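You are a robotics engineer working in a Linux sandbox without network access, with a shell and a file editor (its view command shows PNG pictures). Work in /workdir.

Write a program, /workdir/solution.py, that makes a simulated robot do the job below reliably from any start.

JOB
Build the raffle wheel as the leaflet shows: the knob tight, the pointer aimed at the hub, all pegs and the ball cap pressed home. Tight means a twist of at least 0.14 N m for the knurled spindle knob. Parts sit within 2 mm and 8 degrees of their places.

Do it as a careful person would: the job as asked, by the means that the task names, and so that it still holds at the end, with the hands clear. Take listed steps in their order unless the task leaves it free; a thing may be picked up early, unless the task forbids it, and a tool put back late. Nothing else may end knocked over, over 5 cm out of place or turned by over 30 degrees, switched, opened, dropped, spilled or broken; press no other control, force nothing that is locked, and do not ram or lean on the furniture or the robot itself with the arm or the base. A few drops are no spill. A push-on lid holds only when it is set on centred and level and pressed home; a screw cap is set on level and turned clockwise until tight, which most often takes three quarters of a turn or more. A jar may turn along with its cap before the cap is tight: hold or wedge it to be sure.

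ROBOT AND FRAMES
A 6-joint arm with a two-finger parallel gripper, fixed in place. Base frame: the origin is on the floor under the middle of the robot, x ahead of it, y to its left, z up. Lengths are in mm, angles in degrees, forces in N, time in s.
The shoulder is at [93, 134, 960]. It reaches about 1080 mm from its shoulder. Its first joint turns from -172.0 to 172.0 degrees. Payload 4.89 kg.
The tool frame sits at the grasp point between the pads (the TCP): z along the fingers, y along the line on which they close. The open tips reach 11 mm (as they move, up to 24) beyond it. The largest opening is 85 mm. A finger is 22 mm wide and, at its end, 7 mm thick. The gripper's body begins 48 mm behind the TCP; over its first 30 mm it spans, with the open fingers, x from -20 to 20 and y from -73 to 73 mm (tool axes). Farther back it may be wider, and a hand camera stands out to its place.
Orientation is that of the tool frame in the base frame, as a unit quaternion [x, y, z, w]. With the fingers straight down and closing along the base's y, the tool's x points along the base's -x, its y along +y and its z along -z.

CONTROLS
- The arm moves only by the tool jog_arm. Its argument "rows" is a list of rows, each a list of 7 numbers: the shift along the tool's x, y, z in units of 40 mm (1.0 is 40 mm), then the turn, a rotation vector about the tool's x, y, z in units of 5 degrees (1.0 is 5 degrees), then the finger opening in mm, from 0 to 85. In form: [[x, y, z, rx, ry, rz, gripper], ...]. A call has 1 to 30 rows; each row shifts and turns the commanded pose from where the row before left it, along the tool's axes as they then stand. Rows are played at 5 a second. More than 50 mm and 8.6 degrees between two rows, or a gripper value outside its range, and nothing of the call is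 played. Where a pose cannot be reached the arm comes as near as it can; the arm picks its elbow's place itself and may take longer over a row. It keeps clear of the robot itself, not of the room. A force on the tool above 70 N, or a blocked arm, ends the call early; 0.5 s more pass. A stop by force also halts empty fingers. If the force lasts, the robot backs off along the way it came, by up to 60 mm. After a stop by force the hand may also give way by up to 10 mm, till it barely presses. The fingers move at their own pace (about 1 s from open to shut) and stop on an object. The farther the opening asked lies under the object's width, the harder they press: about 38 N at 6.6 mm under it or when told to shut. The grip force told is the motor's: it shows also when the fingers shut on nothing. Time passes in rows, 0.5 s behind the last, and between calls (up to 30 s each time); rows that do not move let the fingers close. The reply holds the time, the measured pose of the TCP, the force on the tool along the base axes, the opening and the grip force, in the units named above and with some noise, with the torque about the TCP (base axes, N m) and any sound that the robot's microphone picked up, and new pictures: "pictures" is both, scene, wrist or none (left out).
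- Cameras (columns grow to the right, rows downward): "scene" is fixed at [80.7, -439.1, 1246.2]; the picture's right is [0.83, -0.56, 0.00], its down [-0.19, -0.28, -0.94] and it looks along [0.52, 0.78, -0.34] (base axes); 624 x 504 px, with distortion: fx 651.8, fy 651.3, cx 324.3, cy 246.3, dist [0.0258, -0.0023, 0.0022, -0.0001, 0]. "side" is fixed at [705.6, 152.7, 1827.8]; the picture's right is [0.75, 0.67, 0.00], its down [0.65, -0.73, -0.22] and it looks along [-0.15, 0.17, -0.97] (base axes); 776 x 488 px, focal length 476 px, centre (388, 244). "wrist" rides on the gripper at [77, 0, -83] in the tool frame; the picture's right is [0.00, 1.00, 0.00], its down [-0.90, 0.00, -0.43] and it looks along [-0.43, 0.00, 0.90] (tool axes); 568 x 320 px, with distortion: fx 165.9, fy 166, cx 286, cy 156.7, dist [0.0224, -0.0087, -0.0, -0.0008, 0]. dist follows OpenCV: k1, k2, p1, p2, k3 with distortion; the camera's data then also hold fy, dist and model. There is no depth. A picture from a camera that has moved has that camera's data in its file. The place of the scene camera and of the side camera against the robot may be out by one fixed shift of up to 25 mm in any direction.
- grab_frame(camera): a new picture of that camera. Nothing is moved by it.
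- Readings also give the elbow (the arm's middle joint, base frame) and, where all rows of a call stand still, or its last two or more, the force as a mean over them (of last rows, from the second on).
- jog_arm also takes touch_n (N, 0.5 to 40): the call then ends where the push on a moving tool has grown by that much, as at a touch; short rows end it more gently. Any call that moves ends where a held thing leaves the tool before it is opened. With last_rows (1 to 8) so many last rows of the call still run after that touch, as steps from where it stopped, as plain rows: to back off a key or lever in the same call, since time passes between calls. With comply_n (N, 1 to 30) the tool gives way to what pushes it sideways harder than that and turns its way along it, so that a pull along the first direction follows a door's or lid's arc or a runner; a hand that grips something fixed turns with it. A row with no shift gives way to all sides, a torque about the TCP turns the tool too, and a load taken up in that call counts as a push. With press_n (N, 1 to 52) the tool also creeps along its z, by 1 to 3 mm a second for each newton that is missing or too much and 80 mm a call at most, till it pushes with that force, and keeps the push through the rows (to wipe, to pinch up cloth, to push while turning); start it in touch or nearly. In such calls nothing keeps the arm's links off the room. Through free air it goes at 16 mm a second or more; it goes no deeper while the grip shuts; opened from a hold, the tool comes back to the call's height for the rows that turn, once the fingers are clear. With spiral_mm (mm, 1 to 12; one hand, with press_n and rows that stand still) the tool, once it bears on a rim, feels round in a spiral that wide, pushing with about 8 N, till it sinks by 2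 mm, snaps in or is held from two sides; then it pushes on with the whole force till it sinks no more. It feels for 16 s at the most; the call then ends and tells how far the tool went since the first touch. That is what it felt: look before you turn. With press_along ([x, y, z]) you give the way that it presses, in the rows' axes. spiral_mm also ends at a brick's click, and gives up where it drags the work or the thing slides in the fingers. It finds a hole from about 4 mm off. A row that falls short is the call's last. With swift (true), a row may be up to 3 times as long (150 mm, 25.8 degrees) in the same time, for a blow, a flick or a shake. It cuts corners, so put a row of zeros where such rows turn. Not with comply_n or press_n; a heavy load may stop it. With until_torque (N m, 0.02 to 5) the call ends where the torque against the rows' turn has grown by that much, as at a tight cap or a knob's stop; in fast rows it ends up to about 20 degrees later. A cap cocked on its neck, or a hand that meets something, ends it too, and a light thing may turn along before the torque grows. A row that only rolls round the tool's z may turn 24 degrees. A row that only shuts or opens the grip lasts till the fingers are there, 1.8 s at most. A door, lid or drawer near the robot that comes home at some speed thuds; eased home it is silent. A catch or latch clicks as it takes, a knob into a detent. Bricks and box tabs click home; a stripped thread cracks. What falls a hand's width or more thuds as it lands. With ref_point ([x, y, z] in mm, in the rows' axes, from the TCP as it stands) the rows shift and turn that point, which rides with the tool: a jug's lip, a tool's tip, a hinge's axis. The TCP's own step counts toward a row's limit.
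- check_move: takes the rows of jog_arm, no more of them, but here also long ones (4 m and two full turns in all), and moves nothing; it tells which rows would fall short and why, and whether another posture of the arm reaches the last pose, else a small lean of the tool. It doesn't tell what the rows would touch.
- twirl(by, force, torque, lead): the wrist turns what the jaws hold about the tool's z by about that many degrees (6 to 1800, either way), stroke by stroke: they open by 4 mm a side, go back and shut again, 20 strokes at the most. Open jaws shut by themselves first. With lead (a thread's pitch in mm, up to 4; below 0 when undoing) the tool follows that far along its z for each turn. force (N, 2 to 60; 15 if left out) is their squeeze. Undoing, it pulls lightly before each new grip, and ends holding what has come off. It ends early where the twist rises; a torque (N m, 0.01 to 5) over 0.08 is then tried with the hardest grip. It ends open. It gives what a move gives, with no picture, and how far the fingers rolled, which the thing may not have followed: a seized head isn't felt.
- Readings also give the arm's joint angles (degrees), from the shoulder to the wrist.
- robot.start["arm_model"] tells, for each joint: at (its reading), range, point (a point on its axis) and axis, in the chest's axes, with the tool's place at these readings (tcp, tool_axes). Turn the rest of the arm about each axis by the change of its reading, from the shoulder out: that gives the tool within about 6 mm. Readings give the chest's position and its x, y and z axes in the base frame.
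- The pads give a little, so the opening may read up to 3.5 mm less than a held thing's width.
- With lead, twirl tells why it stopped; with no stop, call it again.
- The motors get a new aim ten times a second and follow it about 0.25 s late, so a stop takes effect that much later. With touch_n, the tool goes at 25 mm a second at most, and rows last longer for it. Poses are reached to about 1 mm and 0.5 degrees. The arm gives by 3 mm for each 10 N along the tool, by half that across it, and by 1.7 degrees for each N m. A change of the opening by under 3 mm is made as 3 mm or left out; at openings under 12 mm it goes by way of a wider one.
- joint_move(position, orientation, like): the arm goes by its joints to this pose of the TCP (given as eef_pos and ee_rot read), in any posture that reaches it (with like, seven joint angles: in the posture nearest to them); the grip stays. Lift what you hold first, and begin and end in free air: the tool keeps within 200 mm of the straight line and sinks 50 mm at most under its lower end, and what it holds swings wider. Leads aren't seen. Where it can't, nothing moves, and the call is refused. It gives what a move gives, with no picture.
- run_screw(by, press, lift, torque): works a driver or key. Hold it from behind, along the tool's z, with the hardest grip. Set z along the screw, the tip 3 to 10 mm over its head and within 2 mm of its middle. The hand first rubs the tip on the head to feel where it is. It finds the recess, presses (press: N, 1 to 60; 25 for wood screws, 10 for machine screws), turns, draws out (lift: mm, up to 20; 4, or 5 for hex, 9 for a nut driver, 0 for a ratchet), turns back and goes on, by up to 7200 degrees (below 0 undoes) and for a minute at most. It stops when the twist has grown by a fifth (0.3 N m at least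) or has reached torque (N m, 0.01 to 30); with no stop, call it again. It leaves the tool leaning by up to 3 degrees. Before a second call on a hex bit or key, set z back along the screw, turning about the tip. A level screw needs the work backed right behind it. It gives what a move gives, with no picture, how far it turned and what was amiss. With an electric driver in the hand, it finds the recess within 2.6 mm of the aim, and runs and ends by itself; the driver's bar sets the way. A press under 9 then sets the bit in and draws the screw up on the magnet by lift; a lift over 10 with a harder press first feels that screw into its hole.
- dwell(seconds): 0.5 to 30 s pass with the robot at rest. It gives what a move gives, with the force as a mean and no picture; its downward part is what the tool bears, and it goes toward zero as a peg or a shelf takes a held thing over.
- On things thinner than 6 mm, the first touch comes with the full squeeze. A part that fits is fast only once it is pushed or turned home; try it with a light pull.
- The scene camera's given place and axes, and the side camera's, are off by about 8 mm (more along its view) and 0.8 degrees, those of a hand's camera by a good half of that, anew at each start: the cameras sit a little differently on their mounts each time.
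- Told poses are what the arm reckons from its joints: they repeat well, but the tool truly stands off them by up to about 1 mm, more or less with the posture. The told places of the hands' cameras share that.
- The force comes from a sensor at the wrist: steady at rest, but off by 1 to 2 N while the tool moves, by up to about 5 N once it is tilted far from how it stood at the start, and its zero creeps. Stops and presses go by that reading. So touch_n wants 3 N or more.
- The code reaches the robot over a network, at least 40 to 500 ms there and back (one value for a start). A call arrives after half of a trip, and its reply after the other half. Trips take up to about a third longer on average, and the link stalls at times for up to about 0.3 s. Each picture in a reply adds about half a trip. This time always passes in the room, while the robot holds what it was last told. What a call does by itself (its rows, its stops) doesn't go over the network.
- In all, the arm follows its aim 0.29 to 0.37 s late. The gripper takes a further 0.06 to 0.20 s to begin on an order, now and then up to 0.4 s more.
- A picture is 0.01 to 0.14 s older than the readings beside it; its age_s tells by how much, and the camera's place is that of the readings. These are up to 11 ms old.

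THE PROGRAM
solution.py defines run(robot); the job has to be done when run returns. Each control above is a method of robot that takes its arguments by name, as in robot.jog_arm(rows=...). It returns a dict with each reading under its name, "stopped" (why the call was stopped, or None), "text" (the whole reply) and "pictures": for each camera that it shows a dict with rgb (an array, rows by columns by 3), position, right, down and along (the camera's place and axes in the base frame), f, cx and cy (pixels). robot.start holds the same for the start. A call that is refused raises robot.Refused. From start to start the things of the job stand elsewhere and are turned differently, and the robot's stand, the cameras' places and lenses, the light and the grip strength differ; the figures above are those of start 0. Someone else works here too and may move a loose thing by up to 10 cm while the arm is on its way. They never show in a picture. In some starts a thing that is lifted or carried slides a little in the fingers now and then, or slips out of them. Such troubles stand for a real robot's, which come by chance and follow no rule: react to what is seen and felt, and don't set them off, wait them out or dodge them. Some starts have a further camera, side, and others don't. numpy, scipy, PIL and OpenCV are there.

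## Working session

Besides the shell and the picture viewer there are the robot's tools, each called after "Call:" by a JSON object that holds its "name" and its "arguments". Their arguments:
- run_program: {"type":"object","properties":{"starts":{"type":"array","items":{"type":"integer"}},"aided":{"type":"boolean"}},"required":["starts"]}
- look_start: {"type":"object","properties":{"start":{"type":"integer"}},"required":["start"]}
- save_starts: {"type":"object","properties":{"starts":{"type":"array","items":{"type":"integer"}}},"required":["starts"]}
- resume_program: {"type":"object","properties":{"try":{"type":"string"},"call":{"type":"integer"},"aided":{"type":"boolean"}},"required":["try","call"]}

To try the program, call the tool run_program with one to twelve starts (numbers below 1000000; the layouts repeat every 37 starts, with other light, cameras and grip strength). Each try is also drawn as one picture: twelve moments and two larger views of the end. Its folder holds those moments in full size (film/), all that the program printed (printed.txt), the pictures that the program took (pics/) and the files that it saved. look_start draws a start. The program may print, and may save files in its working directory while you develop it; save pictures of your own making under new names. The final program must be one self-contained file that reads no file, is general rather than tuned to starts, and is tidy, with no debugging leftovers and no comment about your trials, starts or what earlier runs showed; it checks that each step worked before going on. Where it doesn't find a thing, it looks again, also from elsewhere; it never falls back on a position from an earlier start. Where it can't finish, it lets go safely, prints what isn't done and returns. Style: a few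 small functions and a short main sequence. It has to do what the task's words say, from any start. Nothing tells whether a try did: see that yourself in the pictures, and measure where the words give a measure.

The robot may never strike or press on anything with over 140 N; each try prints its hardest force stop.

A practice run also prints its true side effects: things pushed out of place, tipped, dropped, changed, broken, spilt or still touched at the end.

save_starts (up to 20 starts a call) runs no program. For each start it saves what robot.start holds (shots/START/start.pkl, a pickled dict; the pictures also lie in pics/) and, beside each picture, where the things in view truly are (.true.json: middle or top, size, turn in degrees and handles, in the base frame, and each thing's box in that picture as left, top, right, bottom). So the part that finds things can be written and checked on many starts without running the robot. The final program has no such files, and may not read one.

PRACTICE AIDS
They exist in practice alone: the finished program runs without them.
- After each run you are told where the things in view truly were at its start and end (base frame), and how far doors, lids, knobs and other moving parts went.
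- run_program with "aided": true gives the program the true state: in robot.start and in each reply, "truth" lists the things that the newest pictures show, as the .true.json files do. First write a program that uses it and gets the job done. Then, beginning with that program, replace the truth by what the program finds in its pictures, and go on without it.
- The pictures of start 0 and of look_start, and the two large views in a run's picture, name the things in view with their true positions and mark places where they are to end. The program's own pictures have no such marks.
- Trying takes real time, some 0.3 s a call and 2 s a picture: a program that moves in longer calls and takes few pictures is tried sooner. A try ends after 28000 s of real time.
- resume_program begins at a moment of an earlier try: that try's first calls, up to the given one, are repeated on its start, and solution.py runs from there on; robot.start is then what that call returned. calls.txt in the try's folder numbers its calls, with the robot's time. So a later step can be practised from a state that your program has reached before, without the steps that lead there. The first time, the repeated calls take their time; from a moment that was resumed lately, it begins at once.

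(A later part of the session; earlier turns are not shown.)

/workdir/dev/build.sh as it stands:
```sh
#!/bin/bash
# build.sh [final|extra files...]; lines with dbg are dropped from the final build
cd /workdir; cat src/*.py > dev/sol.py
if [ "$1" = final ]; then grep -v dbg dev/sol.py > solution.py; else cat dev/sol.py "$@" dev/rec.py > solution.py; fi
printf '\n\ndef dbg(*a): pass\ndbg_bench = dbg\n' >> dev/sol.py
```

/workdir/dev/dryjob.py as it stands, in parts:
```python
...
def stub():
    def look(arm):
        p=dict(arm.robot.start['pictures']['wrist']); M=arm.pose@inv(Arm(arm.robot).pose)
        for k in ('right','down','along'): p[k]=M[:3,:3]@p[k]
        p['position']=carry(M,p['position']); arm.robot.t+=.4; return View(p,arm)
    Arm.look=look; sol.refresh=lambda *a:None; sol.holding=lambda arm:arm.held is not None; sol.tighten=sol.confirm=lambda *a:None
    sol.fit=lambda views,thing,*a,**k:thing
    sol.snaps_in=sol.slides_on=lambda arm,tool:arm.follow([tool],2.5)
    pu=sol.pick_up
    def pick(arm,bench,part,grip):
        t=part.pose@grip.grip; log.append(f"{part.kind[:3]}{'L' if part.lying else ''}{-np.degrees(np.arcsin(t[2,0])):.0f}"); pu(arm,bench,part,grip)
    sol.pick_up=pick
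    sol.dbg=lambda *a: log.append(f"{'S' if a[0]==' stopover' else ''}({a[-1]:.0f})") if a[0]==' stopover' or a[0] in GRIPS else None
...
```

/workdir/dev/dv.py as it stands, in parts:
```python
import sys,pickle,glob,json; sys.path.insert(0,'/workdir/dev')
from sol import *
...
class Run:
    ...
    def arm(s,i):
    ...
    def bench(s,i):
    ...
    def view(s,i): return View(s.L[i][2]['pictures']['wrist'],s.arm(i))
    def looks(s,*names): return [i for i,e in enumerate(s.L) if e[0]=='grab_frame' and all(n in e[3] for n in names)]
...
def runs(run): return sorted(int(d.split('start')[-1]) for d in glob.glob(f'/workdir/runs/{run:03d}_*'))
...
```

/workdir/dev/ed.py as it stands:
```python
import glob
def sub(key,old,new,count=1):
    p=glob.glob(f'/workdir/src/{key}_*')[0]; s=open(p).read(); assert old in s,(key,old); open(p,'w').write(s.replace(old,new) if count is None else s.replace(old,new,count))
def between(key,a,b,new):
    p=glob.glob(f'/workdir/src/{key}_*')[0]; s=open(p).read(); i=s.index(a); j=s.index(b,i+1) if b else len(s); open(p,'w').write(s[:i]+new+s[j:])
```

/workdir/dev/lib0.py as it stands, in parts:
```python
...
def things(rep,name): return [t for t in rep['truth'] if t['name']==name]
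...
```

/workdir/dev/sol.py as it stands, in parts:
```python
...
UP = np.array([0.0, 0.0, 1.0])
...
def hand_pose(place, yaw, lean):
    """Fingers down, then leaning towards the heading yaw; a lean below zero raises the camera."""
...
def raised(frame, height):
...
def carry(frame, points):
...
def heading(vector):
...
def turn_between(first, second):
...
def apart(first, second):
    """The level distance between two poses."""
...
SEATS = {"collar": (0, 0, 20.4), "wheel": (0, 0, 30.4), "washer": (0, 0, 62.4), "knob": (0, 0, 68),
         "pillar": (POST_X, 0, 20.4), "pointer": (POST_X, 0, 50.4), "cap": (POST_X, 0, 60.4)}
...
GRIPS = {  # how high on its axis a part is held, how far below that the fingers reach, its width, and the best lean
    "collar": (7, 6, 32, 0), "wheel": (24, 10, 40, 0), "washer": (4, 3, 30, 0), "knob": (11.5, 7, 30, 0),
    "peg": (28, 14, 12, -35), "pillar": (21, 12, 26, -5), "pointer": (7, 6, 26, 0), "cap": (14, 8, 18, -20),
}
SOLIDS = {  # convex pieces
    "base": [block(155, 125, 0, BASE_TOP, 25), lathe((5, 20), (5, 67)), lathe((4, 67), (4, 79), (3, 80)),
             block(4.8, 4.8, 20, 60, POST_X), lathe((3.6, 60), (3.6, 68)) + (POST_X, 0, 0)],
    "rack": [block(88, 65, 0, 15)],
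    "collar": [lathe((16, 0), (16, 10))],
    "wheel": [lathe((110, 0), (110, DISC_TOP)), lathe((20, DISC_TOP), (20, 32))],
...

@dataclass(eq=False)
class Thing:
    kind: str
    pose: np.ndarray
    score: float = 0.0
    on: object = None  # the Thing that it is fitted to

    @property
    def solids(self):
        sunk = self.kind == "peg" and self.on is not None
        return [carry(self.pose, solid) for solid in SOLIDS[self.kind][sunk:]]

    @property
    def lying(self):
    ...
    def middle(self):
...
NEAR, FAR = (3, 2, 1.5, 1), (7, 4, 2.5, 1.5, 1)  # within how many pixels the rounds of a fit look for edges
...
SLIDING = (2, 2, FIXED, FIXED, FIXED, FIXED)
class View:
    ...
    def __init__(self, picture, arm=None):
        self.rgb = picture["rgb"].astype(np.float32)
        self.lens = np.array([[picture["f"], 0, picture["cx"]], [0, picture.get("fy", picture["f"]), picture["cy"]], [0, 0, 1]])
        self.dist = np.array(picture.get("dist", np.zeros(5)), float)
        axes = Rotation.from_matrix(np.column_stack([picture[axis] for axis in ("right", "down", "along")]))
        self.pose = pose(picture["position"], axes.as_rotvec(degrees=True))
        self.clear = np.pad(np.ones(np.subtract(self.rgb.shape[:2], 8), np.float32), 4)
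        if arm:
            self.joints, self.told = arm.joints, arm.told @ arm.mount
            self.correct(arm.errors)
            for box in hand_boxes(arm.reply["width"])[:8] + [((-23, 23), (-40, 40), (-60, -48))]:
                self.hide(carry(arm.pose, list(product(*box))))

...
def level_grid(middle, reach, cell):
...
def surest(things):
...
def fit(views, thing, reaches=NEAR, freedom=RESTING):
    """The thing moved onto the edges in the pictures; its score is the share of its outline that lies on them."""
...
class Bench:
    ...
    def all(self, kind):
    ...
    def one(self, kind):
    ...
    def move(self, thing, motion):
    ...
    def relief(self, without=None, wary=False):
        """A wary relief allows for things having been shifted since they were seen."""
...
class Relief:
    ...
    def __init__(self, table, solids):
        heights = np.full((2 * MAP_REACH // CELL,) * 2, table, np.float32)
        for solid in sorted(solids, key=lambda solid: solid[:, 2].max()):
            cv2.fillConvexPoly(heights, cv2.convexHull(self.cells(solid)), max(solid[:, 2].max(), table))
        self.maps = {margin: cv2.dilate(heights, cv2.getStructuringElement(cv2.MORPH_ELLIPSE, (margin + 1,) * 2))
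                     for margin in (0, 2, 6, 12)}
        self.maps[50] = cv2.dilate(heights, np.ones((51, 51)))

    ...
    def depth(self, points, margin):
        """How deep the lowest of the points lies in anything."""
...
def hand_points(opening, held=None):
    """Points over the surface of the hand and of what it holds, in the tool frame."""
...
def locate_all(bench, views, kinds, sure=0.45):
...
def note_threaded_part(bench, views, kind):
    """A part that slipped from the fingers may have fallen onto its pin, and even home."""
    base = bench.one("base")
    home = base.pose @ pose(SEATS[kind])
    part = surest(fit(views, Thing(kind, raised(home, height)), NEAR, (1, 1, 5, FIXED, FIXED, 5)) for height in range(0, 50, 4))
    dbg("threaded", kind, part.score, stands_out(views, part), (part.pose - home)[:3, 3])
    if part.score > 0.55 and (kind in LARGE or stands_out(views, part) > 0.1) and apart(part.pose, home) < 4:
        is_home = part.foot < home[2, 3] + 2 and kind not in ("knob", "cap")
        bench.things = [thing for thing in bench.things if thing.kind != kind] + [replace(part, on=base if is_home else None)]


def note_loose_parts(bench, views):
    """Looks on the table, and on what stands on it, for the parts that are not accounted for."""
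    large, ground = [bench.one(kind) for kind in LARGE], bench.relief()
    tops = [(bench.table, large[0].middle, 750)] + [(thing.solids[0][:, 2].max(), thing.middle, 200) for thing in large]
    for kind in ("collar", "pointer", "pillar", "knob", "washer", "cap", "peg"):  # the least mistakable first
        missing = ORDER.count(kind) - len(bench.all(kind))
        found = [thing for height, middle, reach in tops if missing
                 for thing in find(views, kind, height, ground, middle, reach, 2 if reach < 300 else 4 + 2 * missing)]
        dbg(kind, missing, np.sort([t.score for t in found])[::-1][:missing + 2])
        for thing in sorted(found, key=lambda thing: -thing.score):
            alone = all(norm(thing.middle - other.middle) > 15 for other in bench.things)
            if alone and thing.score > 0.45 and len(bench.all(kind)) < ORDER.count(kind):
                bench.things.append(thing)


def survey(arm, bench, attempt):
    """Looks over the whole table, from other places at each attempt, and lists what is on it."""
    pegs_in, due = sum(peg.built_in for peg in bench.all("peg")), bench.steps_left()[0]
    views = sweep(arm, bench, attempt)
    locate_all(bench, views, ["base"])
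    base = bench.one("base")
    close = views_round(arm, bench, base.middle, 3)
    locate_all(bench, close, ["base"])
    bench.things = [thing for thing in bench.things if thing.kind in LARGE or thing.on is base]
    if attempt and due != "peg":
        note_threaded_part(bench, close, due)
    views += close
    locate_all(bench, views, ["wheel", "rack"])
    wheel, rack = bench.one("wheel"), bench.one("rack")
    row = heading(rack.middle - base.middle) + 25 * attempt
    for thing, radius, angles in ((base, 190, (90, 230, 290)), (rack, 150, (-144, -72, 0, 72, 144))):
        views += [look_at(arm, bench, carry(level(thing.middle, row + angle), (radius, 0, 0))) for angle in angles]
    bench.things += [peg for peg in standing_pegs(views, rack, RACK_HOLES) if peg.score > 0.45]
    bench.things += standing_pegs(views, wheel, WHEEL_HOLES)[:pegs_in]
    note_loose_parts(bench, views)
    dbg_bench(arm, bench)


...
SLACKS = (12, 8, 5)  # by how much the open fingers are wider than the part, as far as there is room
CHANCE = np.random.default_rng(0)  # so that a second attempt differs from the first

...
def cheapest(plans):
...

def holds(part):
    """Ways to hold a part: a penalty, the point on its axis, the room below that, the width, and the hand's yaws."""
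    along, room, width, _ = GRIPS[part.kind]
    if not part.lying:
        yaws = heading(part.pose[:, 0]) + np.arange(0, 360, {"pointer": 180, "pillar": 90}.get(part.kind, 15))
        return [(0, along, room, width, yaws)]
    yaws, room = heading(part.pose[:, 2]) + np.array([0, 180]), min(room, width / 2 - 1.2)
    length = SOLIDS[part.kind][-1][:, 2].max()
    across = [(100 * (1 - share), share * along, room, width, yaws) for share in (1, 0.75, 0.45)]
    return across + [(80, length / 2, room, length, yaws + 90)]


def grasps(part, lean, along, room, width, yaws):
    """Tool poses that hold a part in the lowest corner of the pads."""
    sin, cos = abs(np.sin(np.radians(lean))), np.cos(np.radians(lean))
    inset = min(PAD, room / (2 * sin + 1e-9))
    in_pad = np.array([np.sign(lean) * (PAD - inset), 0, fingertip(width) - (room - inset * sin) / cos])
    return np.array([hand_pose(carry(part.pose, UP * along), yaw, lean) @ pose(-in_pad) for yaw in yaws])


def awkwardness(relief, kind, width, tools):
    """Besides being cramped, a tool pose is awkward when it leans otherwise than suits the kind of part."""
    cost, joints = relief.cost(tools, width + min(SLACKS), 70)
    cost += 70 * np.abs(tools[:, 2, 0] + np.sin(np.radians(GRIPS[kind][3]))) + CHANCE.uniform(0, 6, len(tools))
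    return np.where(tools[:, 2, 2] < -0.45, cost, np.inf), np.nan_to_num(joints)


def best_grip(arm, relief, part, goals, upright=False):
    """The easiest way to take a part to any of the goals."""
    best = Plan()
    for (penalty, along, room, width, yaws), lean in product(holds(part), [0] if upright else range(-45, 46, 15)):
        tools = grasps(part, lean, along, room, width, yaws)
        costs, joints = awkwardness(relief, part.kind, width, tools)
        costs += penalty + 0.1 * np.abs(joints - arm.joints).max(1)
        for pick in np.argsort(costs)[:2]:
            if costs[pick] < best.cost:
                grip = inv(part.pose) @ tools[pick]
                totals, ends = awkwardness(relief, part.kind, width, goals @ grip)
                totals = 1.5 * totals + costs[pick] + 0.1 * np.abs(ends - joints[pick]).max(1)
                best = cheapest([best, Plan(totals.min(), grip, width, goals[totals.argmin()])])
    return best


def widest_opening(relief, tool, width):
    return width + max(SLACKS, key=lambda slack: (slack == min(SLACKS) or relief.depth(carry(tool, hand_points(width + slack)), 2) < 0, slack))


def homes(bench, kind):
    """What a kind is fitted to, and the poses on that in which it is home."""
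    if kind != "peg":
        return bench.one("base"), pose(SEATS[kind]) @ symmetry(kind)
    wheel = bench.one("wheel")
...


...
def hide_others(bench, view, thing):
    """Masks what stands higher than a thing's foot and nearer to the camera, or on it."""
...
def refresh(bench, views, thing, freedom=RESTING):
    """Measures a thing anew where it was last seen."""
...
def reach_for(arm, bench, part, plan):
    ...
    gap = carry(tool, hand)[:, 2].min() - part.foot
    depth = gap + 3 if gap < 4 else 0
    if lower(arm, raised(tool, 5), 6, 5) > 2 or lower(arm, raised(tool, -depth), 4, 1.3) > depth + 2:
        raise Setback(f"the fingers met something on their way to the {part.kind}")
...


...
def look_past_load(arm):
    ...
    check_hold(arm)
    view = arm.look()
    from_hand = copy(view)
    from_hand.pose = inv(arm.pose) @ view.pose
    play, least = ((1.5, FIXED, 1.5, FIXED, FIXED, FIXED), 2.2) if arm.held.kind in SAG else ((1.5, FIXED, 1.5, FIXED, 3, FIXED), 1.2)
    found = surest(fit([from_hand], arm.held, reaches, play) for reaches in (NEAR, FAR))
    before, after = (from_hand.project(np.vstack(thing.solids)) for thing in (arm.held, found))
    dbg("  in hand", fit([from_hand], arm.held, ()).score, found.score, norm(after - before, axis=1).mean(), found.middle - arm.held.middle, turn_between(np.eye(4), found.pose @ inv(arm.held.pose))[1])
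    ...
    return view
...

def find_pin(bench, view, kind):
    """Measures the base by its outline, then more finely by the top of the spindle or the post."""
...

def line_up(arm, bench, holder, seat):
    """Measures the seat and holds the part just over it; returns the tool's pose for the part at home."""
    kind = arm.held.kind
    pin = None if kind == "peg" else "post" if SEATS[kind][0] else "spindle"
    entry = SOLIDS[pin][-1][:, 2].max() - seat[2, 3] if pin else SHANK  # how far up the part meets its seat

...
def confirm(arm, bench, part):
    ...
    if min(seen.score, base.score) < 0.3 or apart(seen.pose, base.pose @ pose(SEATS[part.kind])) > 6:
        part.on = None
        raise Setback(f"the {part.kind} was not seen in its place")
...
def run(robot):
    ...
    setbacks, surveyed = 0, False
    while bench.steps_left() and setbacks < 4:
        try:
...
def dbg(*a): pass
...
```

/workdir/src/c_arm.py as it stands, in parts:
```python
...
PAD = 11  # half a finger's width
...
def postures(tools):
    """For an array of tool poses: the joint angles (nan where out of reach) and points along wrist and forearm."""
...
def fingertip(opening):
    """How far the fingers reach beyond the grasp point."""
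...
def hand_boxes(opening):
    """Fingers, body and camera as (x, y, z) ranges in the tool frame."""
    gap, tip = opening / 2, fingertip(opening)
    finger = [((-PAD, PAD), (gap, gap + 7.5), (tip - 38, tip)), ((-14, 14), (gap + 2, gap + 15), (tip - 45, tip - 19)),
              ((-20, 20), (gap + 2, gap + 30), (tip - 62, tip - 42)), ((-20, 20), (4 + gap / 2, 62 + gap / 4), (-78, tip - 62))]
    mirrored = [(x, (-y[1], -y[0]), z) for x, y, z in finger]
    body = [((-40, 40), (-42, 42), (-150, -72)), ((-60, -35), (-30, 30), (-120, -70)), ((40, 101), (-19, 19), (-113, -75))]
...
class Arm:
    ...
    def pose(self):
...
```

```bash
cd /workdir && cat dev/dry.py && cat > /tmp/e.py <<'EOF'
import sys; sys.path.insert(0,'/workdir/dev')
from ed import *
between('c','    finger = [((-PAD','    mirrored =','''    finger = [((-PAD, PAD), (gap, gap + 7.5), (tip - 38, tip)), ((-7.5, 7.5), (gap + 2, gap + 12), (tip - 10, tip - 5)),
              ((-7.5, 7.5), (gap + 2, gap + 15), (tip - 19, tip - 10)), ((-14, 14), (gap + 2, gap + 15), (tip - 45, tip - 19)),
              ((-20, 20), (gap + 2, gap + 30), (tip - 62, tip - 42)), ((-20, 20), (4 + gap / 2, 62 + gap / 4), (-78, tip - 62))]
''')
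sub('d','hand_boxes(arm.reply["width"])[:8]','hand_boxes(arm.reply["width"])[:-3]')
sub('g','''    locate_all(bench, close, ["base"])''','''    locate_all(bench, close, ["base"], sure=0.25)''')
sub('g','alone and thing.score > 0.45','alone and thing.score > 0.35')
sub('g','''        bench.things = [thing for thing in bench.things if thing.kind != kind] + [replace(part, on=base if is_home else None)]''',
'''        bench.things = [thing for thing in bench.things if thing.kind != kind]
        bench.things.append(replace(part, pose=home, on=base) if is_home else part)''')
sub('h','[0] if upright else range(-45, 46, 15)','[0] if upright else LEANS')
sub('h','CHANCE =','LEANS = (-55, -45, -30, -15, 0, 15, 30, 45, 55)\nCHANCE =')
EOF
python /tmp/e.py; dev/build.sh; grep -n "confirm" runs/015_*/dbg.txt | awk '{print $1,$4,$5,$6,$7,$8,$9,$10}' | head -50
```

```text
"kinematic stand-in for the robot: follows the rows exactly"
from dv import *
class Dry:
    Refused=RuntimeError
    def __init__(s,n): s.start=start(n); s.T=Arm(s).pose; s.t=0; s.w=85
    def rep(s): 
        q=postures(np.array([s.T]))[0][0]; assert not np.isnan(q).any()
        return {'eef_pos':s.T[:3,3],'ee_rot':Rotation.from_matrix(s.T[:3,:3]).as_quat(),'joint angles':np.insert(q,2,0),'stopped':None,'text':'','width':s.w,'force':[0,0,0],'time_s':s.t}
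    def jog_arm(s,rows,**k):
        for r in rows:
            assert norm(r[:3])*40<=50 and norm(r[3:6])*5<=8.6; s.T=s.T@pose(np.array(r[:3])*40,np.array(r[3:6])*5); s.w=r[6]
        s.t+=len(rows)*.2+.8; return s.rep()
    def grab_frame(s,camera): s.t+=.4; return s.start
runs/015_start106/dbg.txt:32:[91 0.67 0.68 [ 1.57 -0.24 -0. ]
runs/015_start106/dbg.txt:44:[109 0.66 0.8 [1.54 0.27 0. ] -0.11
runs/015_start106/dbg.txt:76:[192 0.84 0.48 [-0.13 0.16 -0. ] -2.69
runs/015_start107/dbg.txt:41:[101 0.68 0.59 [0.28 0.12 0. ] -3.63
runs/015_start107/dbg.txt:53:[119 0.79 0.71 [1.07 0.79 0. ] -0.36
runs/015_start107/dbg.txt:68:[138 0.87 0.58 [-1.04 -0.33 0. ] 2.51
runs/015_start108/dbg.txt:32:[91 0.69 0.56 [-0.38 -0.65 0. ] 0.67
runs/015_start108/dbg.txt:45:[110 0.76 0.72 [-0.68 -1.04 0. ] 0.13
runs/015_start108/dbg.txt:60:[129 0.93 0.72 [1.37 0.74 0. ] -1.81
runs/015_start109/dbg.txt:51:[136 0.73 0.7 [-0.61 1.51 -0. ] -7.06
runs/015_start109/dbg.txt:63:[154 0.7 0.61 [-0.58 -1.27 0. ] -0.72
runs/015_start109/dbg.txt:102:[200 0.93 0.57 [-1.25 -0.95 0. ] 0.7
runs/015_start110/dbg.txt:33:[92 0.69 0.66 [0.36 0.97 0. ] -1.37
runs/015_start110/dbg.txt:45:[110 0.76 0.77 [0.95 1.03 0. ] -0.28
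runs/015_start110/dbg.txt:60:[129 0.87 0.77 [-0.02 0.6 -0. ] 1.02
runs/015_start112/dbg.txt:57:[119 0.68 0.69 [ 0.19 -0.3 0. ]
runs/015_start112/dbg.txt:69:[137 0.58 0.76 [-0.77 0.29 0. ] 0.4
runs/015_start112/dbg.txt:131:[209 0.85 0.67 [-0.29 -0.85 -0. ] 4.55
runs/015_start113/dbg.txt:32:[91 0.73 0.61 [-0.23 -0.75 0. ] 2.82
runs/015_start113/dbg.txt:44:[109 0.68 0.75 [-1.19 0.24 0. ] -0.42
runs/015_start113/dbg.txt:58:[127 0.84 0.73 [-0.73 0.47 0. ] -3.08
runs/015_start114/dbg.txt:109:[205 0.73 0.63 [ 0.33 -0.94 0. ]
runs/015_start114/dbg.txt:121:[223 0.74 0.72 [ 1.36 1.31 -0. ]
runs/015_start114/dbg.txt:135:[241 0.91 0.72 [0.79 1.11 0. ] 9.19
runs/015_start115/dbg.txt:33:[92 0.75 0.75 [-0.05 -0.14 0. ] 8.62
runs/015_start115/dbg.txt:46:[111 0.59 0.72 [ 0.95 -0.75 0. ]
runs/015_start115/dbg.txt:60:[129 0.85 0.54 [ 1.23 -0.24 0. ]
runs/015_start116/dbg.txt:41:[102 0.73 0.65 [0.32 0.25 0. ] 4.89
runs/015_start116/dbg.txt:53:[120 0.62 0.19 [-0.77 -1.82 0. ] 0.03
runs/015_start117/dbg.txt:32:[91 0.7 0.66 [-1.42 1.14 -0. ] -4.84
runs/015_start117/dbg.txt:44:[109 0.76 0.77 [-1.52 1.06 0. ] -0.16
runs/015_start117/dbg.txt:80:[154 0.83 0.69 [-0.91 0.73 0. ] 4.86
```

```bash
cd /workdir && grep -n "LEANS\|sure=0.25\|score > 0.35\|\[:-3\]\|tip - 10\|pose=home" src/*.py
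```

```text
src/c_arm.py:49:    finger = [((-PAD, PAD), (gap, gap + 7.5), (tip - 38, tip)), ((-7.5, 7.5), (gap + 2, gap + 12), (tip - 10, tip - 5)),
src/c_arm.py:50:              ((-7.5, 7.5), (gap + 2, gap + 15), (tip - 19, tip - 10)), ((-14, 14), (gap + 2, gap + 15), (tip - 45, tip - 19)),
src/d_view.py:24:            for box in hand_boxes(arm.reply["width"])[:-3] + [((-23, 23), (-40, 40), (-60, -48))]:
src/g_survey.py:130:        bench.things.append(replace(part, pose=home, on=base) if is_home else part)
src/g_survey.py:144:            if alone and thing.score > 0.35 and len(bench.all(kind)) < ORDER.count(kind):
src/g_survey.py:155:    locate_all(bench, close, ["base"], sure=0.25)
src/h_plan.py:4:LEANS = (-55, -45, -30, -15, 0, 15, 30, 45, 55)
src/h_plan.py:55:    for (penalty, along, room, width, yaws), lean in product(holds(part), [0] if upright else LEANS):
src/i_handle.py:131:    if pin.score > 0.35:
```

```bash
cd /workdir && cat > /tmp/t.py <<'EOF'
import sys; sys.path.insert(0,'/workdir/dev')
from dv import *
for n in runs(15):
    R=Run(15,n); out=[]
    for i in R.looks('confirm'):
        v=R.view(i); b=R.bench(i); base=b.one('base')
        f=lambda T:surest(fit([v],Thing('spindle',pose(s)@T),NEAR,SLIDING) for s in level_grid((0,0,0),1.5,1.5).reshape(-1,3))
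        p=f(base.pose); q=[f(pose(d)@base.pose).score for d in ((30,0,0),(0,40,0),(-35,10,0))]
        out.append(f'{p.score:.2f}/{max(q):.2f}')
    print(n,*out)
EOF
python /tmp/t.py
```

```text
106 0.77/0.43 0.69/0.33 0.56/0.41
107 0.74/0.32 0.78/0.25 0.62/0.32
108 0.64/0.17 0.71/0.27 0.58/0.34
109 0.62/0.20 0.59/0.27 0.68/0.35
110 0.63/0.19 0.76/0.28 0.61/0.41
111
112 0.67/0.01 0.75/0.23 0.59/0.36
113 0.74/0.19 0.64/0.24 0.75/0.33
114 0.73/0.46 0.70/0.19 0.54/0.46
115 0.69/0.08 0.62/0.27 0.60/0.28
116 0.64/0.15 0.64/0.41
117 0.54/0.02 0.78/0.31 0.70/0.36
```

```bash
cd /workdir && cat > /tmp/e.py <<'EOF'
import sys; sys.path.insert(0,'/workdir/dev')
from ed import *
sub('b','SAG = {','PINS = {kind: "post" if x else "spindle" for kind, (x, _, _) in SEATS.items()}\nSAG = {')
between('i','def find_pin','def line_up','''def fit_pin(view, base, kind):
    shifts = level_grid((0, 0, 0), 1.5, 1.5).reshape(-1, 3)
    return surest(fit([view], Thing(kind, pose(shift) @ base.pose), NEAR, SLIDING) for shift in shifts)


def find_pin(bench, view, kind):
    """Measures the base by its outline, then more finely by the top of the spindle or the post."""
    base = bench.one("base")
    refresh(bench, [deepcopy(view)], base)
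    pin = fit_pin(view, base, kind)
    dbg("  pin", pin.score, (pin.pose - base.pose)[:3, 3])
    if pin.score > 0.35:
        bench.move(base, pin.pose @ inv(base.pose))


''')
sub('i','''    kind = arm.held.kind
    pin = None if kind == "peg" else "post" if SEATS[kind][0] else "spindle"
''','''    pin = PINS.get(arm.held.kind)
''')
between('i','    view = arm.look()\n    seen, base','        part.on = None','''    view = arm.look()
    seen, pin = fit([view], part), fit_pin(view, part.on, PINS[part.kind])
    base = pin if pin.score > 0.5 else fit([hide_others(bench, view, part.on)], part.on)
    dbg("  confirm", seen.score, pin.score, base.score, (seen.pose - base.pose @ pose(SEATS[part.kind]))[:3, 3], turn_between(part.pose, seen.pose)[2])
    if min(seen.score, base.score) < 0.3 or apart(seen.pose, base.pose @ pose(SEATS[part.kind])) > 6:
''')
between('h','def widest_opening','def homes','''def widest_opening(relief, tool, width):
    """The opening that leaves as much room outside the fingers as between them and the part."""
    free = [slack for slack in SLACKS[:-1] if relief.depth(carry(tool, hand_points(width + slack)), slack // 2) < 0]
    return width + max(free, default=SLACKS[-1])


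''')
sub('f','for margin in (0, 2, 6, 12)}','for margin in (0, 2, 4, 6, 12)}')
sub('i','''    depth = gap + 3 if gap < 4 else 0
''','''    depth = gap + 4 if gap < 4 else 0
''')
sub('j','setbacks < 4','setbacks < 7')
EOF
python /tmp/e.py; dev/build.sh; sed -i 's/sol.snaps_in=sol.slides_on=/sol.press_home=lambda *a:None; sol.sinks_in=sol.slides_on=/' dev/dryjob.py; (timeout 550 python dev/dryjob.py '015_*' > /tmp/d15.txt 2>&1 &) ; timeout 550 python dev/dryjob.py '013_*'; sleep 60; cat /tmp/d15.txt
```

```text
100 t=583 cpu=40 (9)col0 (10)whe0 (23)was0 (5)kno0 (119)pegL30 (205)pegL30 (175)pegL-30 (inf)S(253)pegL-30 (142)pegL45 (20)peg-30 (24)peg-30 (30)peg-30 (25)peg-30 (25)peg-30 (32)peg-30 (31)peg-30 (33)peg-30 (52)pil0 (55)poi0 (57)cap-15
102 t=619 cpu=66 (62)col15 (6)whe0 (12)was0 (12)kno0 (135)pegL45 (inf)S(254)pegL-30 (128)pegL30 (205)pegL30 (inf)S(161)pegL-30 (299)pegL30 (200)pegL45 (125)pegL45 (128)pegL30 (24)peg-30 (24)peg-30 (25)peg-30 (26)peg-30 (25)peg-30 (47)pil0 (48)poi0 (47)cap-15
103 t=482 cpu=85 (18)col0 (16)whe0 (138)was30 (11)kno0 (inf)S(inf)(187)pegL-30 (inf)S(inf)(122)pegL30 (inf)S(inf)(inf)S(188)pegL-30 (inf)S(inf)(139)pegL45 (inf)S(inf)(inf)S(352)pegL-15 (inf)S(inf)(123)pegL45 (inf)S(inf)(135)pegL30 (inf)S(inf)(27)peg-30 (inf)S(inf)(25)peg-30 (inf)S(inf)(24)peg-30 (inf)S(inf)(26)peg-30 (inf)S(inf)(29)peg-30 (inf)S(inf)(32)peg-30 (inf)S(inf)SETBACK the peg cannot be gripped
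104 t=477 cpu=87 (15)col0 (10)whe0 (11)was0 (12)kno0 (135)pegL30 (inf)S(289)pegL-15 (inf)S(166)pegL-30 (inf)S(inf)(129)pegL30 (inf)S(inf)(132)pegL45 (inf)S(inf)(22)peg-30 (inf)S(inf)(18)peg-30 (inf)S(inf)(24)peg-30 (inf)S(inf)(19)peg-30 (inf)S(inf)(24)peg-30 (inf)S(inf)(24)peg-30 (inf)S(inf)(22)peg-30 (inf)S(inf)(28)peg-30 (inf)S(inf)SETBACK the peg cannot be gripped
106 t=62 cpu=1 (10)col0 (14)whe0 SETBACK no washer was found
107 t=561 cpu=50 (9)col0 (8)whe0 (14)was0 (6)kno0 (inf)S(163)pegL-30 (144)pegL30 (127)pegL30 (22)peg-30 (21)peg-30 (19)peg-30 (26)peg-30 (21)peg-30 (22)peg-30 (25)peg-30 (25)peg-30 (28)peg-30 (26)peg-30 (49)pil0 (44)poi0 (45)cap-15
108 t=581 cpu=47 (17)col0 (8)whe0 (44)was0 (9)kno0 (187)pegL-45 (306)pegL45 (138)pegL30 (inf)S(168)pegL-30 (120)pegL30 (21)peg-30 (19)peg-30 (23)peg-30 (34)peg-30 (25)peg-30 (23)peg-30 (32)peg-30 (30)peg-30 (49)pil0 (60)poi0 (46)cap-15
109 t=451 cpu=52 (58)col15 (14)whe0 (28)was0 (7)kno0 (125)pegL30 (132)pegL30 (124)pegL30 (inf)S(inf)(inf)S(206)pegL-45 (inf)S(inf)(125)pegL30 (inf)S(inf)(21)peg-30 (inf)S(inf)(27)peg-30 (inf)S(inf)(28)peg-30 (inf)S(inf)(22)peg-30 (inf)S(inf)(27)peg-30 (inf)S(inf)(27)peg-30 (inf)S(inf)(27)peg-30 (inf)S(inf)SETBACK the peg cannot be gripped
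110 t=555 cpu=12 (10)col0 (11)whe0 (12)was0 (9)kno0 (205)pegL30 (125)pegL30 (134)pegL45 (23)peg-30 (23)peg-30 (24)peg-30 (32)peg-30 (25)peg-30 (25)peg-30 (25)peg-30 (31)peg-30 (31)peg-30 (82)pil-15 (51)poi0 (57)cap-15
112 t=601 cpu=65 (13)col0 (11)whe0 (8)was0 (13)kno0 (126)pegL45 (inf)S(247)pegL-30 (inf)S(234)pegL-30 (146)pegL30 (135)pegL45 (123)pegL30 (22)peg-30 (28)peg-30 (24)peg-30 (21)peg-30 (25)peg-30 (25)peg-30 (29)peg-30 (28)peg-30 (66)pil0 (43)poi0 (53)cap-15
113 t=615 cpu=90 (12)col0 (8)whe0 (11)was0 (8)kno0 (inf)S(341)pegL-15 (202)pegL30 (127)pegL30 (inf)S(283)pegL-30 (inf)S(152)pegL-30 (127)pegL30 (121)pegL30 (129)pegL30 (23)peg-30 (24)peg-30 (26)peg-30 (24)peg-30 (27)peg-30 (28)peg-30 (31)peg-30 (67)pil0 (35)poi0 (57)cap-15
```

```bash
cd /workdir && sleep 100; tail -4 /tmp/d15.txt; cat dev/cramped.py
```

```text
114 t=591 cpu=63 (10)col0 (56)whe15 (14)was0 (14)kno0 (inf)S(301)pegL-15 (220)pegL30 (inf)S(248)pegL-30 (124)pegL45 (125)pegL30 (22)peg-30 (21)peg-30 (21)peg-30 (19)peg-30 (22)peg-30 (23)peg-30 (19)peg-30 (24)peg-30 (24)peg-30 (53)pil0 (54)poi0 (48)cap-15
115 t=581 cpu=49 (13)col0 (12)whe0 (13)was0 (7)kno0 (inf)S(296)pegL15 (117)pegL45 (126)pegL30 (125)pegL30 (140)pegL30 (140)pegL30 (130)pegL30 (24)peg-30 (27)peg-30 (27)peg-30 (24)peg-30 (26)peg-30 (30)peg-30 (51)pil0 (43)poi0 (61)cap-15
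116 t=542 cpu=12 (13)col0 (100)whe30 (33)was0 (14)kno0 (133)pegL45 (126)pegL30 (126)pegL45 (25)peg-30 (24)peg-30 (19)peg-30 (18)peg-30 (22)peg-30 (21)peg-30 (21)peg-30 (27)peg-30 (23)peg-30 (52)pil0 (42)poi0 (49)cap-15
117 t=577 cpu=34 (9)col0 (27)whe0 (75)was15 (11)kno0 (307)pegL45 (inf)S(260)pegL-45 (125)pegL30 (125)pegL30 (126)pegL30 (25)peg-30 (30)peg-30 (20)peg-30 (26)peg-30 (23)peg-30 (23)peg-30 (28)peg-30 (28)peg-30 (55)pil0 (55)poi0 (103)cap-45
"draws the parts that no grip can take"
import sys,time; sys.path.insert(0,'/workdir/dev')
from dryjob import *
ims=[]
for a in sys.argv[1:]:
  for d in sorted(glob.glob(f'/workdir/runs/{a}/bench.pkl')):
    run,n=map(int,d.split('/')[-2].split('_start')); b=bench(run,n)
    for p in b.things:
        if p.kind in LARGE: continue
        R=b.relief(without=p); c=min(awkwardness(R,p.kind,h[3],grasps(p,l,*h[1:]))[0].min()+h[0] for h in holds(p) for l in range(-45,46,15))
        if c>200:
            im=np.full((360,360,3),255,np.uint8); f=lambda s:cv2.convexHull(((s-p.middle)[:,:2]*3+180).astype(np.int32))
            for s in [s for t in b.things for s in t.solids]+b.leaflet[:1]: cv2.polylines(im,[f(s)],1,(0,0,0))
            cv2.putText(im,f'{n} {p.middle[:2].round()} r{norm((p.middle-SHOULDER)[:2]):.0f} s{p.score:.2f} c{c:.0f}',(5,15),0,.5,(255,0,0)); ims.append(im)
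            cv2.line(im,(180,180),tuple((180+unit((SHOULDER-p.middle)[:2])*60).astype(int).tolist()),(0,0,255))
print(len(ims)); mont(ims,5,'/tmp/a.png',.8)
```

```bash
cd /workdir && sed -i 's/for l in range(-45,46,15))/for l in LEANS)/; s/c>200/c>150/' dev/cramped.py && python dev/cramped.py '013_*' '015_*'
```

```text
6
```

View /tmp/a.png

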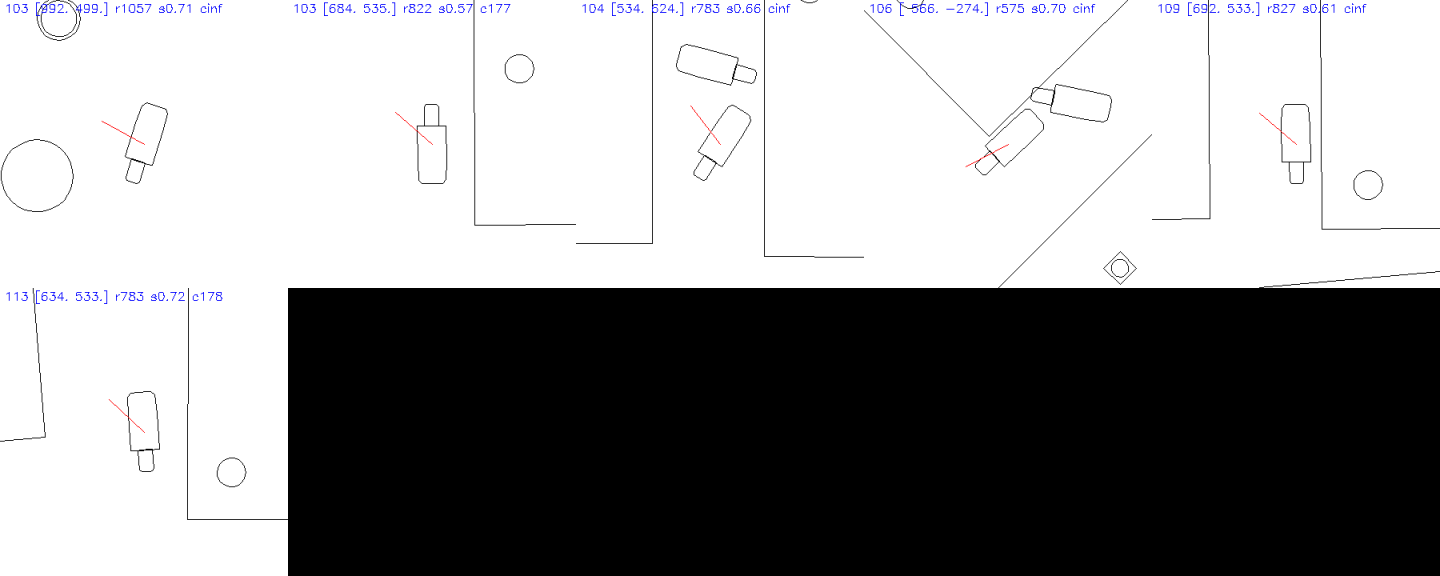

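```bash
cd /workdir && cat > /tmp/e.py <<'EOF'
import sys; sys.path.insert(0,'/workdir/dev')
from ed import *
between('h','def holds','def awkwardness','''def holds(part):
    """Ways to hold a part. Where there is no room beside a lying one, it is pinched end to end, even askew."""
    along, room, width, _ = GRIPS[part.kind]
    if not part.lying:
        yaws = heading(part.pose[:, 0]) + np.arange(0, 360, {"pointer": 180, "pillar": 90}.get(part.kind, 15))
        return [Hold(0, along, room, width, yaws, (0,) if part.kind == "knob" else LEANS)]
    yaws, room = heading(part.pose[:, 2]) + np.array([0, 180]), min(room, width / 2 - 1.2)
    length = SOLIDS[part.kind][-1][:, 2].max()
    across = [Hold(100 * (1 - share), share * along, room, width, yaws) for share in (1, 0.75, 0.45)]
    endwise = Hold(80, length / 2, room, length, yaws + 90)
    askew = [replace(endwise, penalty=80 + 3 * skew, yaws=np.r_[yaws + 90 - skew, yaws + 90 + skew]) for skew in (15, 30)]
    by_the_edge = [replace(hold, penalty=hold.penalty + 30, leans=(-15, -4, 4, 15), inset=4.5) for hold in (endwise, askew[0])]
    return [*across, endwise, *askew, *by_the_edge]


def grasps(part, hold, lean):
    """Tool poses that hold a part in the lowest corner of the pads."""
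    sin, cos = abs(np.sin(np.radians(lean))), np.cos(np.radians(lean))
    inset = min(hold.inset, hold.room / (2 * sin + 1e-9))
    in_pad = np.array([np.sign(lean) * (PAD - inset), 0, fingertip(hold.width) - (hold.room - inset * sin) / cos])
    return np.array([hand_pose(carry(part.pose, UP * hold.along), yaw, lean) @ pose(-in_pad) for yaw in hold.yaws])


''')
sub('h',''', yaws, (0,) if part.kind == "knob" else LEANS)]''',''', yaws)]''')
sub('h','''@dataclass
class Plan:''','''@dataclass
class Hold:
    penalty: float
    along: float  # the point on the part's axis
    room: float  # how far below that point the fingers reach
    width: float
    yaws: np.ndarray
    leans: tuple = LEANS
    inset: float = PAD  # of that point from the pads' edge, at most


@dataclass
class Plan:''')
between('h','    for (penalty, along','    return best\n','''    for hold, lean in ((hold, lean) for hold in holds(part) for lean in ([0] if upright else hold.leans)):
        if hold.penalty > best.cost:
            continue
        tools = grasps(part, hold, lean)
        costs, joints = awkwardness(relief, part.kind, hold.width, tools)
        costs += hold.penalty + 0.1 * np.abs(joints - arm.joints).max(1)
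        for pick in np.argsort(costs)[:2]:
            grip = inv(part.pose) @ tools[pick]
            if costs[pick] < best.cost and (goals[0] @ grip)[2, 2] < -0.45:
                totals, ends = awkwardness(relief, part.kind, hold.width, goals @ grip)
                totals = 1.5 * totals + costs[pick] + 0.1 * np.abs(ends - joints[pick]).max(1)
                best = cheapest([best, Plan(totals.min(), grip, hold.width, goals[totals.argmin()])])
''')
sub('h','    return np.where(tools[:, 2, 2] < -0.45, cost, np.inf), np.nan_to_num(joints)','    return cost, np.nan_to_num(joints)')
EOF
python /tmp/e.py; dev/build.sh; sed -i 's/c=min(awkwardness.*/c=min(awkwardness(R,p.kind,h.width,grasps(p,h,l))[0].min()+h.penalty for h in holds(p) for l in h.leans)/' dev/cramped.py
cat > /tmp/t.py <<'EOF'
import sys; sys.path.insert(0,'/workdir/dev')
from dryjob import *
for run,n,xy in ((13,103,(992,499)),(13,104,(534,624)),(15,106,(566,-274)),(15,109,(692,533))):
    b=bench(run,n); p=min(b.all('peg'),key=lambda p:norm(p.middle[:2]-xy))
    b.things=[t for t in b.things if t is p or t.kind in('base','rack','cap','pillar','pointer')]
    R=b.relief(without=p); print(n,[(h.penalty,l,round(c)) for h in holds(p) for l in h.leans if (c:=awkwardness(R,'peg',h.width,grasps(p,h,l))[0].min())<np.inf])
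    if n==103:
        for h in holds(p)[3:6]:
            for l in (-55,-45,45,55):
                T=grasps(p,h,l); j,links=postures(T); ok=np.isfinite(j[:,0])
                for i in np.flatnonzero(ok): print(h.penalty,l,j[i].round(),postures(raised(T,70))[0][i,2],R.depth(links[i]-72*UP,50),R.depth(carry(T[i],hand_points(38)),0),links[i][:,2]-b.table)
EOF
python /tmp/t.py
```

```text
103 [(170, -55, 27), (170, -45, 36), (170, 45, 119)]
80 45 [ 22.  86.  21. 152.  92.   2.] 23.87155017399982 -39.24010331284228 7.691356437584659 [154.46 211.03 126.24 126.24 126.24 160.23]
80 55 [ 22.  86.  27. 169.  93.   2.] 31.86048130207829 6.228497226347599 30.94686333137838 [128.22 174.1   80.77  80.77  80.77 127.78]
125 -55 [  25.   92.   14.  159.  108. -167.] 21.07800671130965 4.120112097017341 4.7152116667701875 [128.22 174.1   82.88  82.88  82.88 115.52]
125 45 [ 18.  85.  24. 152.  80. -10.] 26.32325342494058 -45.338595118682406 7.691356437584659 [154.46 211.03 127.34 127.34 127.34 164.11]
125 55 [ 25.  92.  14. 159. 108.  13.] 21.0780067113096 4.120112097017341 30.94686333137838 [128.22 174.1   82.88  82.88  82.88 115.52]
125 55 [ 18.  85.  30. 169.  78.  -9.] 34.12238750074901 0.3218394749851541 30.94686333137838 [128.22 174.1   81.68  81.68  81.68 131.22]
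170 -55 [ 15.  87.  25. 162.  63. 159.] 29.69154931293067 -4.035492829558393 -1.54405822149306 [128.22 174.1   86.04  86.04  86.04 130.03]
170 -45 [ 16.  87.  18. 145.  68. 156.] 21.198704585565032 -50.370626148402266 -1.6241764283944349 [154.46 211.03 132.37 132.37 132.37 162.74]
170 45 [ 16.  87.  18. 145.  68. -24.] 21.198704585564926 -50.37062614840215 -1.6241764283943212 [154.46 211.03 132.37 132.37 132.37 162.74]
170 55 [ 15.  87.  25. 162.  63. -21.] 29.69154931293067 -4.035492829558393 15.946191944659631 [128.22 174.1   86.04  86.04  86.04 130.03]
104 [(125, -30, 200), (125, 30, 272), (170, -30, 25), (170, -15, 98), (170, 0, 118), (170, 15, 134), (170, 30, 94), (155, -15, 100), (155, -4, 114), (155, 4, 122), (155, 15, 133)]
106 [(80, -30, 181), (80, 30, 251), (125, -30, 82), (125, -15, 98), (125, 0, 119), (125, 15, 136), (125, 30, 155), (170, -45, 89), (170, -30, 24), (170, -15, 38), (170, 0, 56), (170, 15, 74), (170, 30, 91), (110, -15, 100), (110, -4, 112), (110, 4, 124), (110, 15, 137), (155, -15, 39), (155, -4, 53), (155, 4, 63), (155, 15, 79)]
109 [(110, -15, 99), (110, -4, 113), (110, 4, 121), (110, 15, 139)]
```

```bash
cd /workdir; (timeout 500 python dev/dryjob.py '015_start109' '015_start113' > /tmp/d15.txt 2>&1 &) ; timeout 500 python dev/dryjob.py '013_start103' '013_start104'; sleep 20; cat /tmp/d15.txt
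```

```text
103 t=628 cpu=31 (16)col0 (14)whe0 (133)was30 (12)kno0 (inf)S(375)pegL-45 (190)pegL-30 (117)pegL45 (inf)S(176)pegL-30 (140)pegL45 (inf)S(321)pegL-15 (132)pegL45 (128)pegL45 (137)pegL30 (27)peg-30 (26)peg-30 (25)peg-30 (26)peg-30 (26)peg-30 (34)peg-30 (48)pil0 (38)poi0 (73)cap-30
104 t=616 cpu=39 (13)col0 (7)whe0 (6)was0 (11)kno0 (127)pegL30 (inf)S(295)pegL-15 (inf)S(173)pegL-30 (inf)S(341)pegL-30 (122)pegL30 (134)pegL30 (124)pegL45 (25)peg-30 (19)peg-30 (25)peg-30 (22)peg-30 (20)peg-30 (26)peg-30 (28)peg-30 (29)peg-30 (51)pil0 (41)poi0 (45)cap-15
109 t=591 cpu=27 (59)col15 (13)whe0 (30)was0 (11)kno0 (126)pegL30 (137)pegL30 (122)pegL30 (inf)S(377)pegL-15 (inf)S(198)pegL-45 (126)pegL30 (125)pegL45 (22)peg-30 (27)peg-30 (30)peg-30 (24)peg-30 (28)peg-30 (25)peg-30 (28)peg-30 (53)pil0 (40)poi0 (51)cap-15
113 t=615 cpu=37 (12)col0 (8)whe0 (10)was0 (8)kno0 (inf)S(312)pegL-15 (201)pegL30 (127)pegL30 (inf)S(281)pegL-30 (inf)S(153)pegL-30 (125)pegL30 (121)pegL45 (137)pegL30 (24)peg-30 (23)peg-30 (23)peg-30 (25)peg-30 (23)peg-30 (27)peg-30 (26)peg-30 (65)pil0 (36)poi0 (58)cap-15
```

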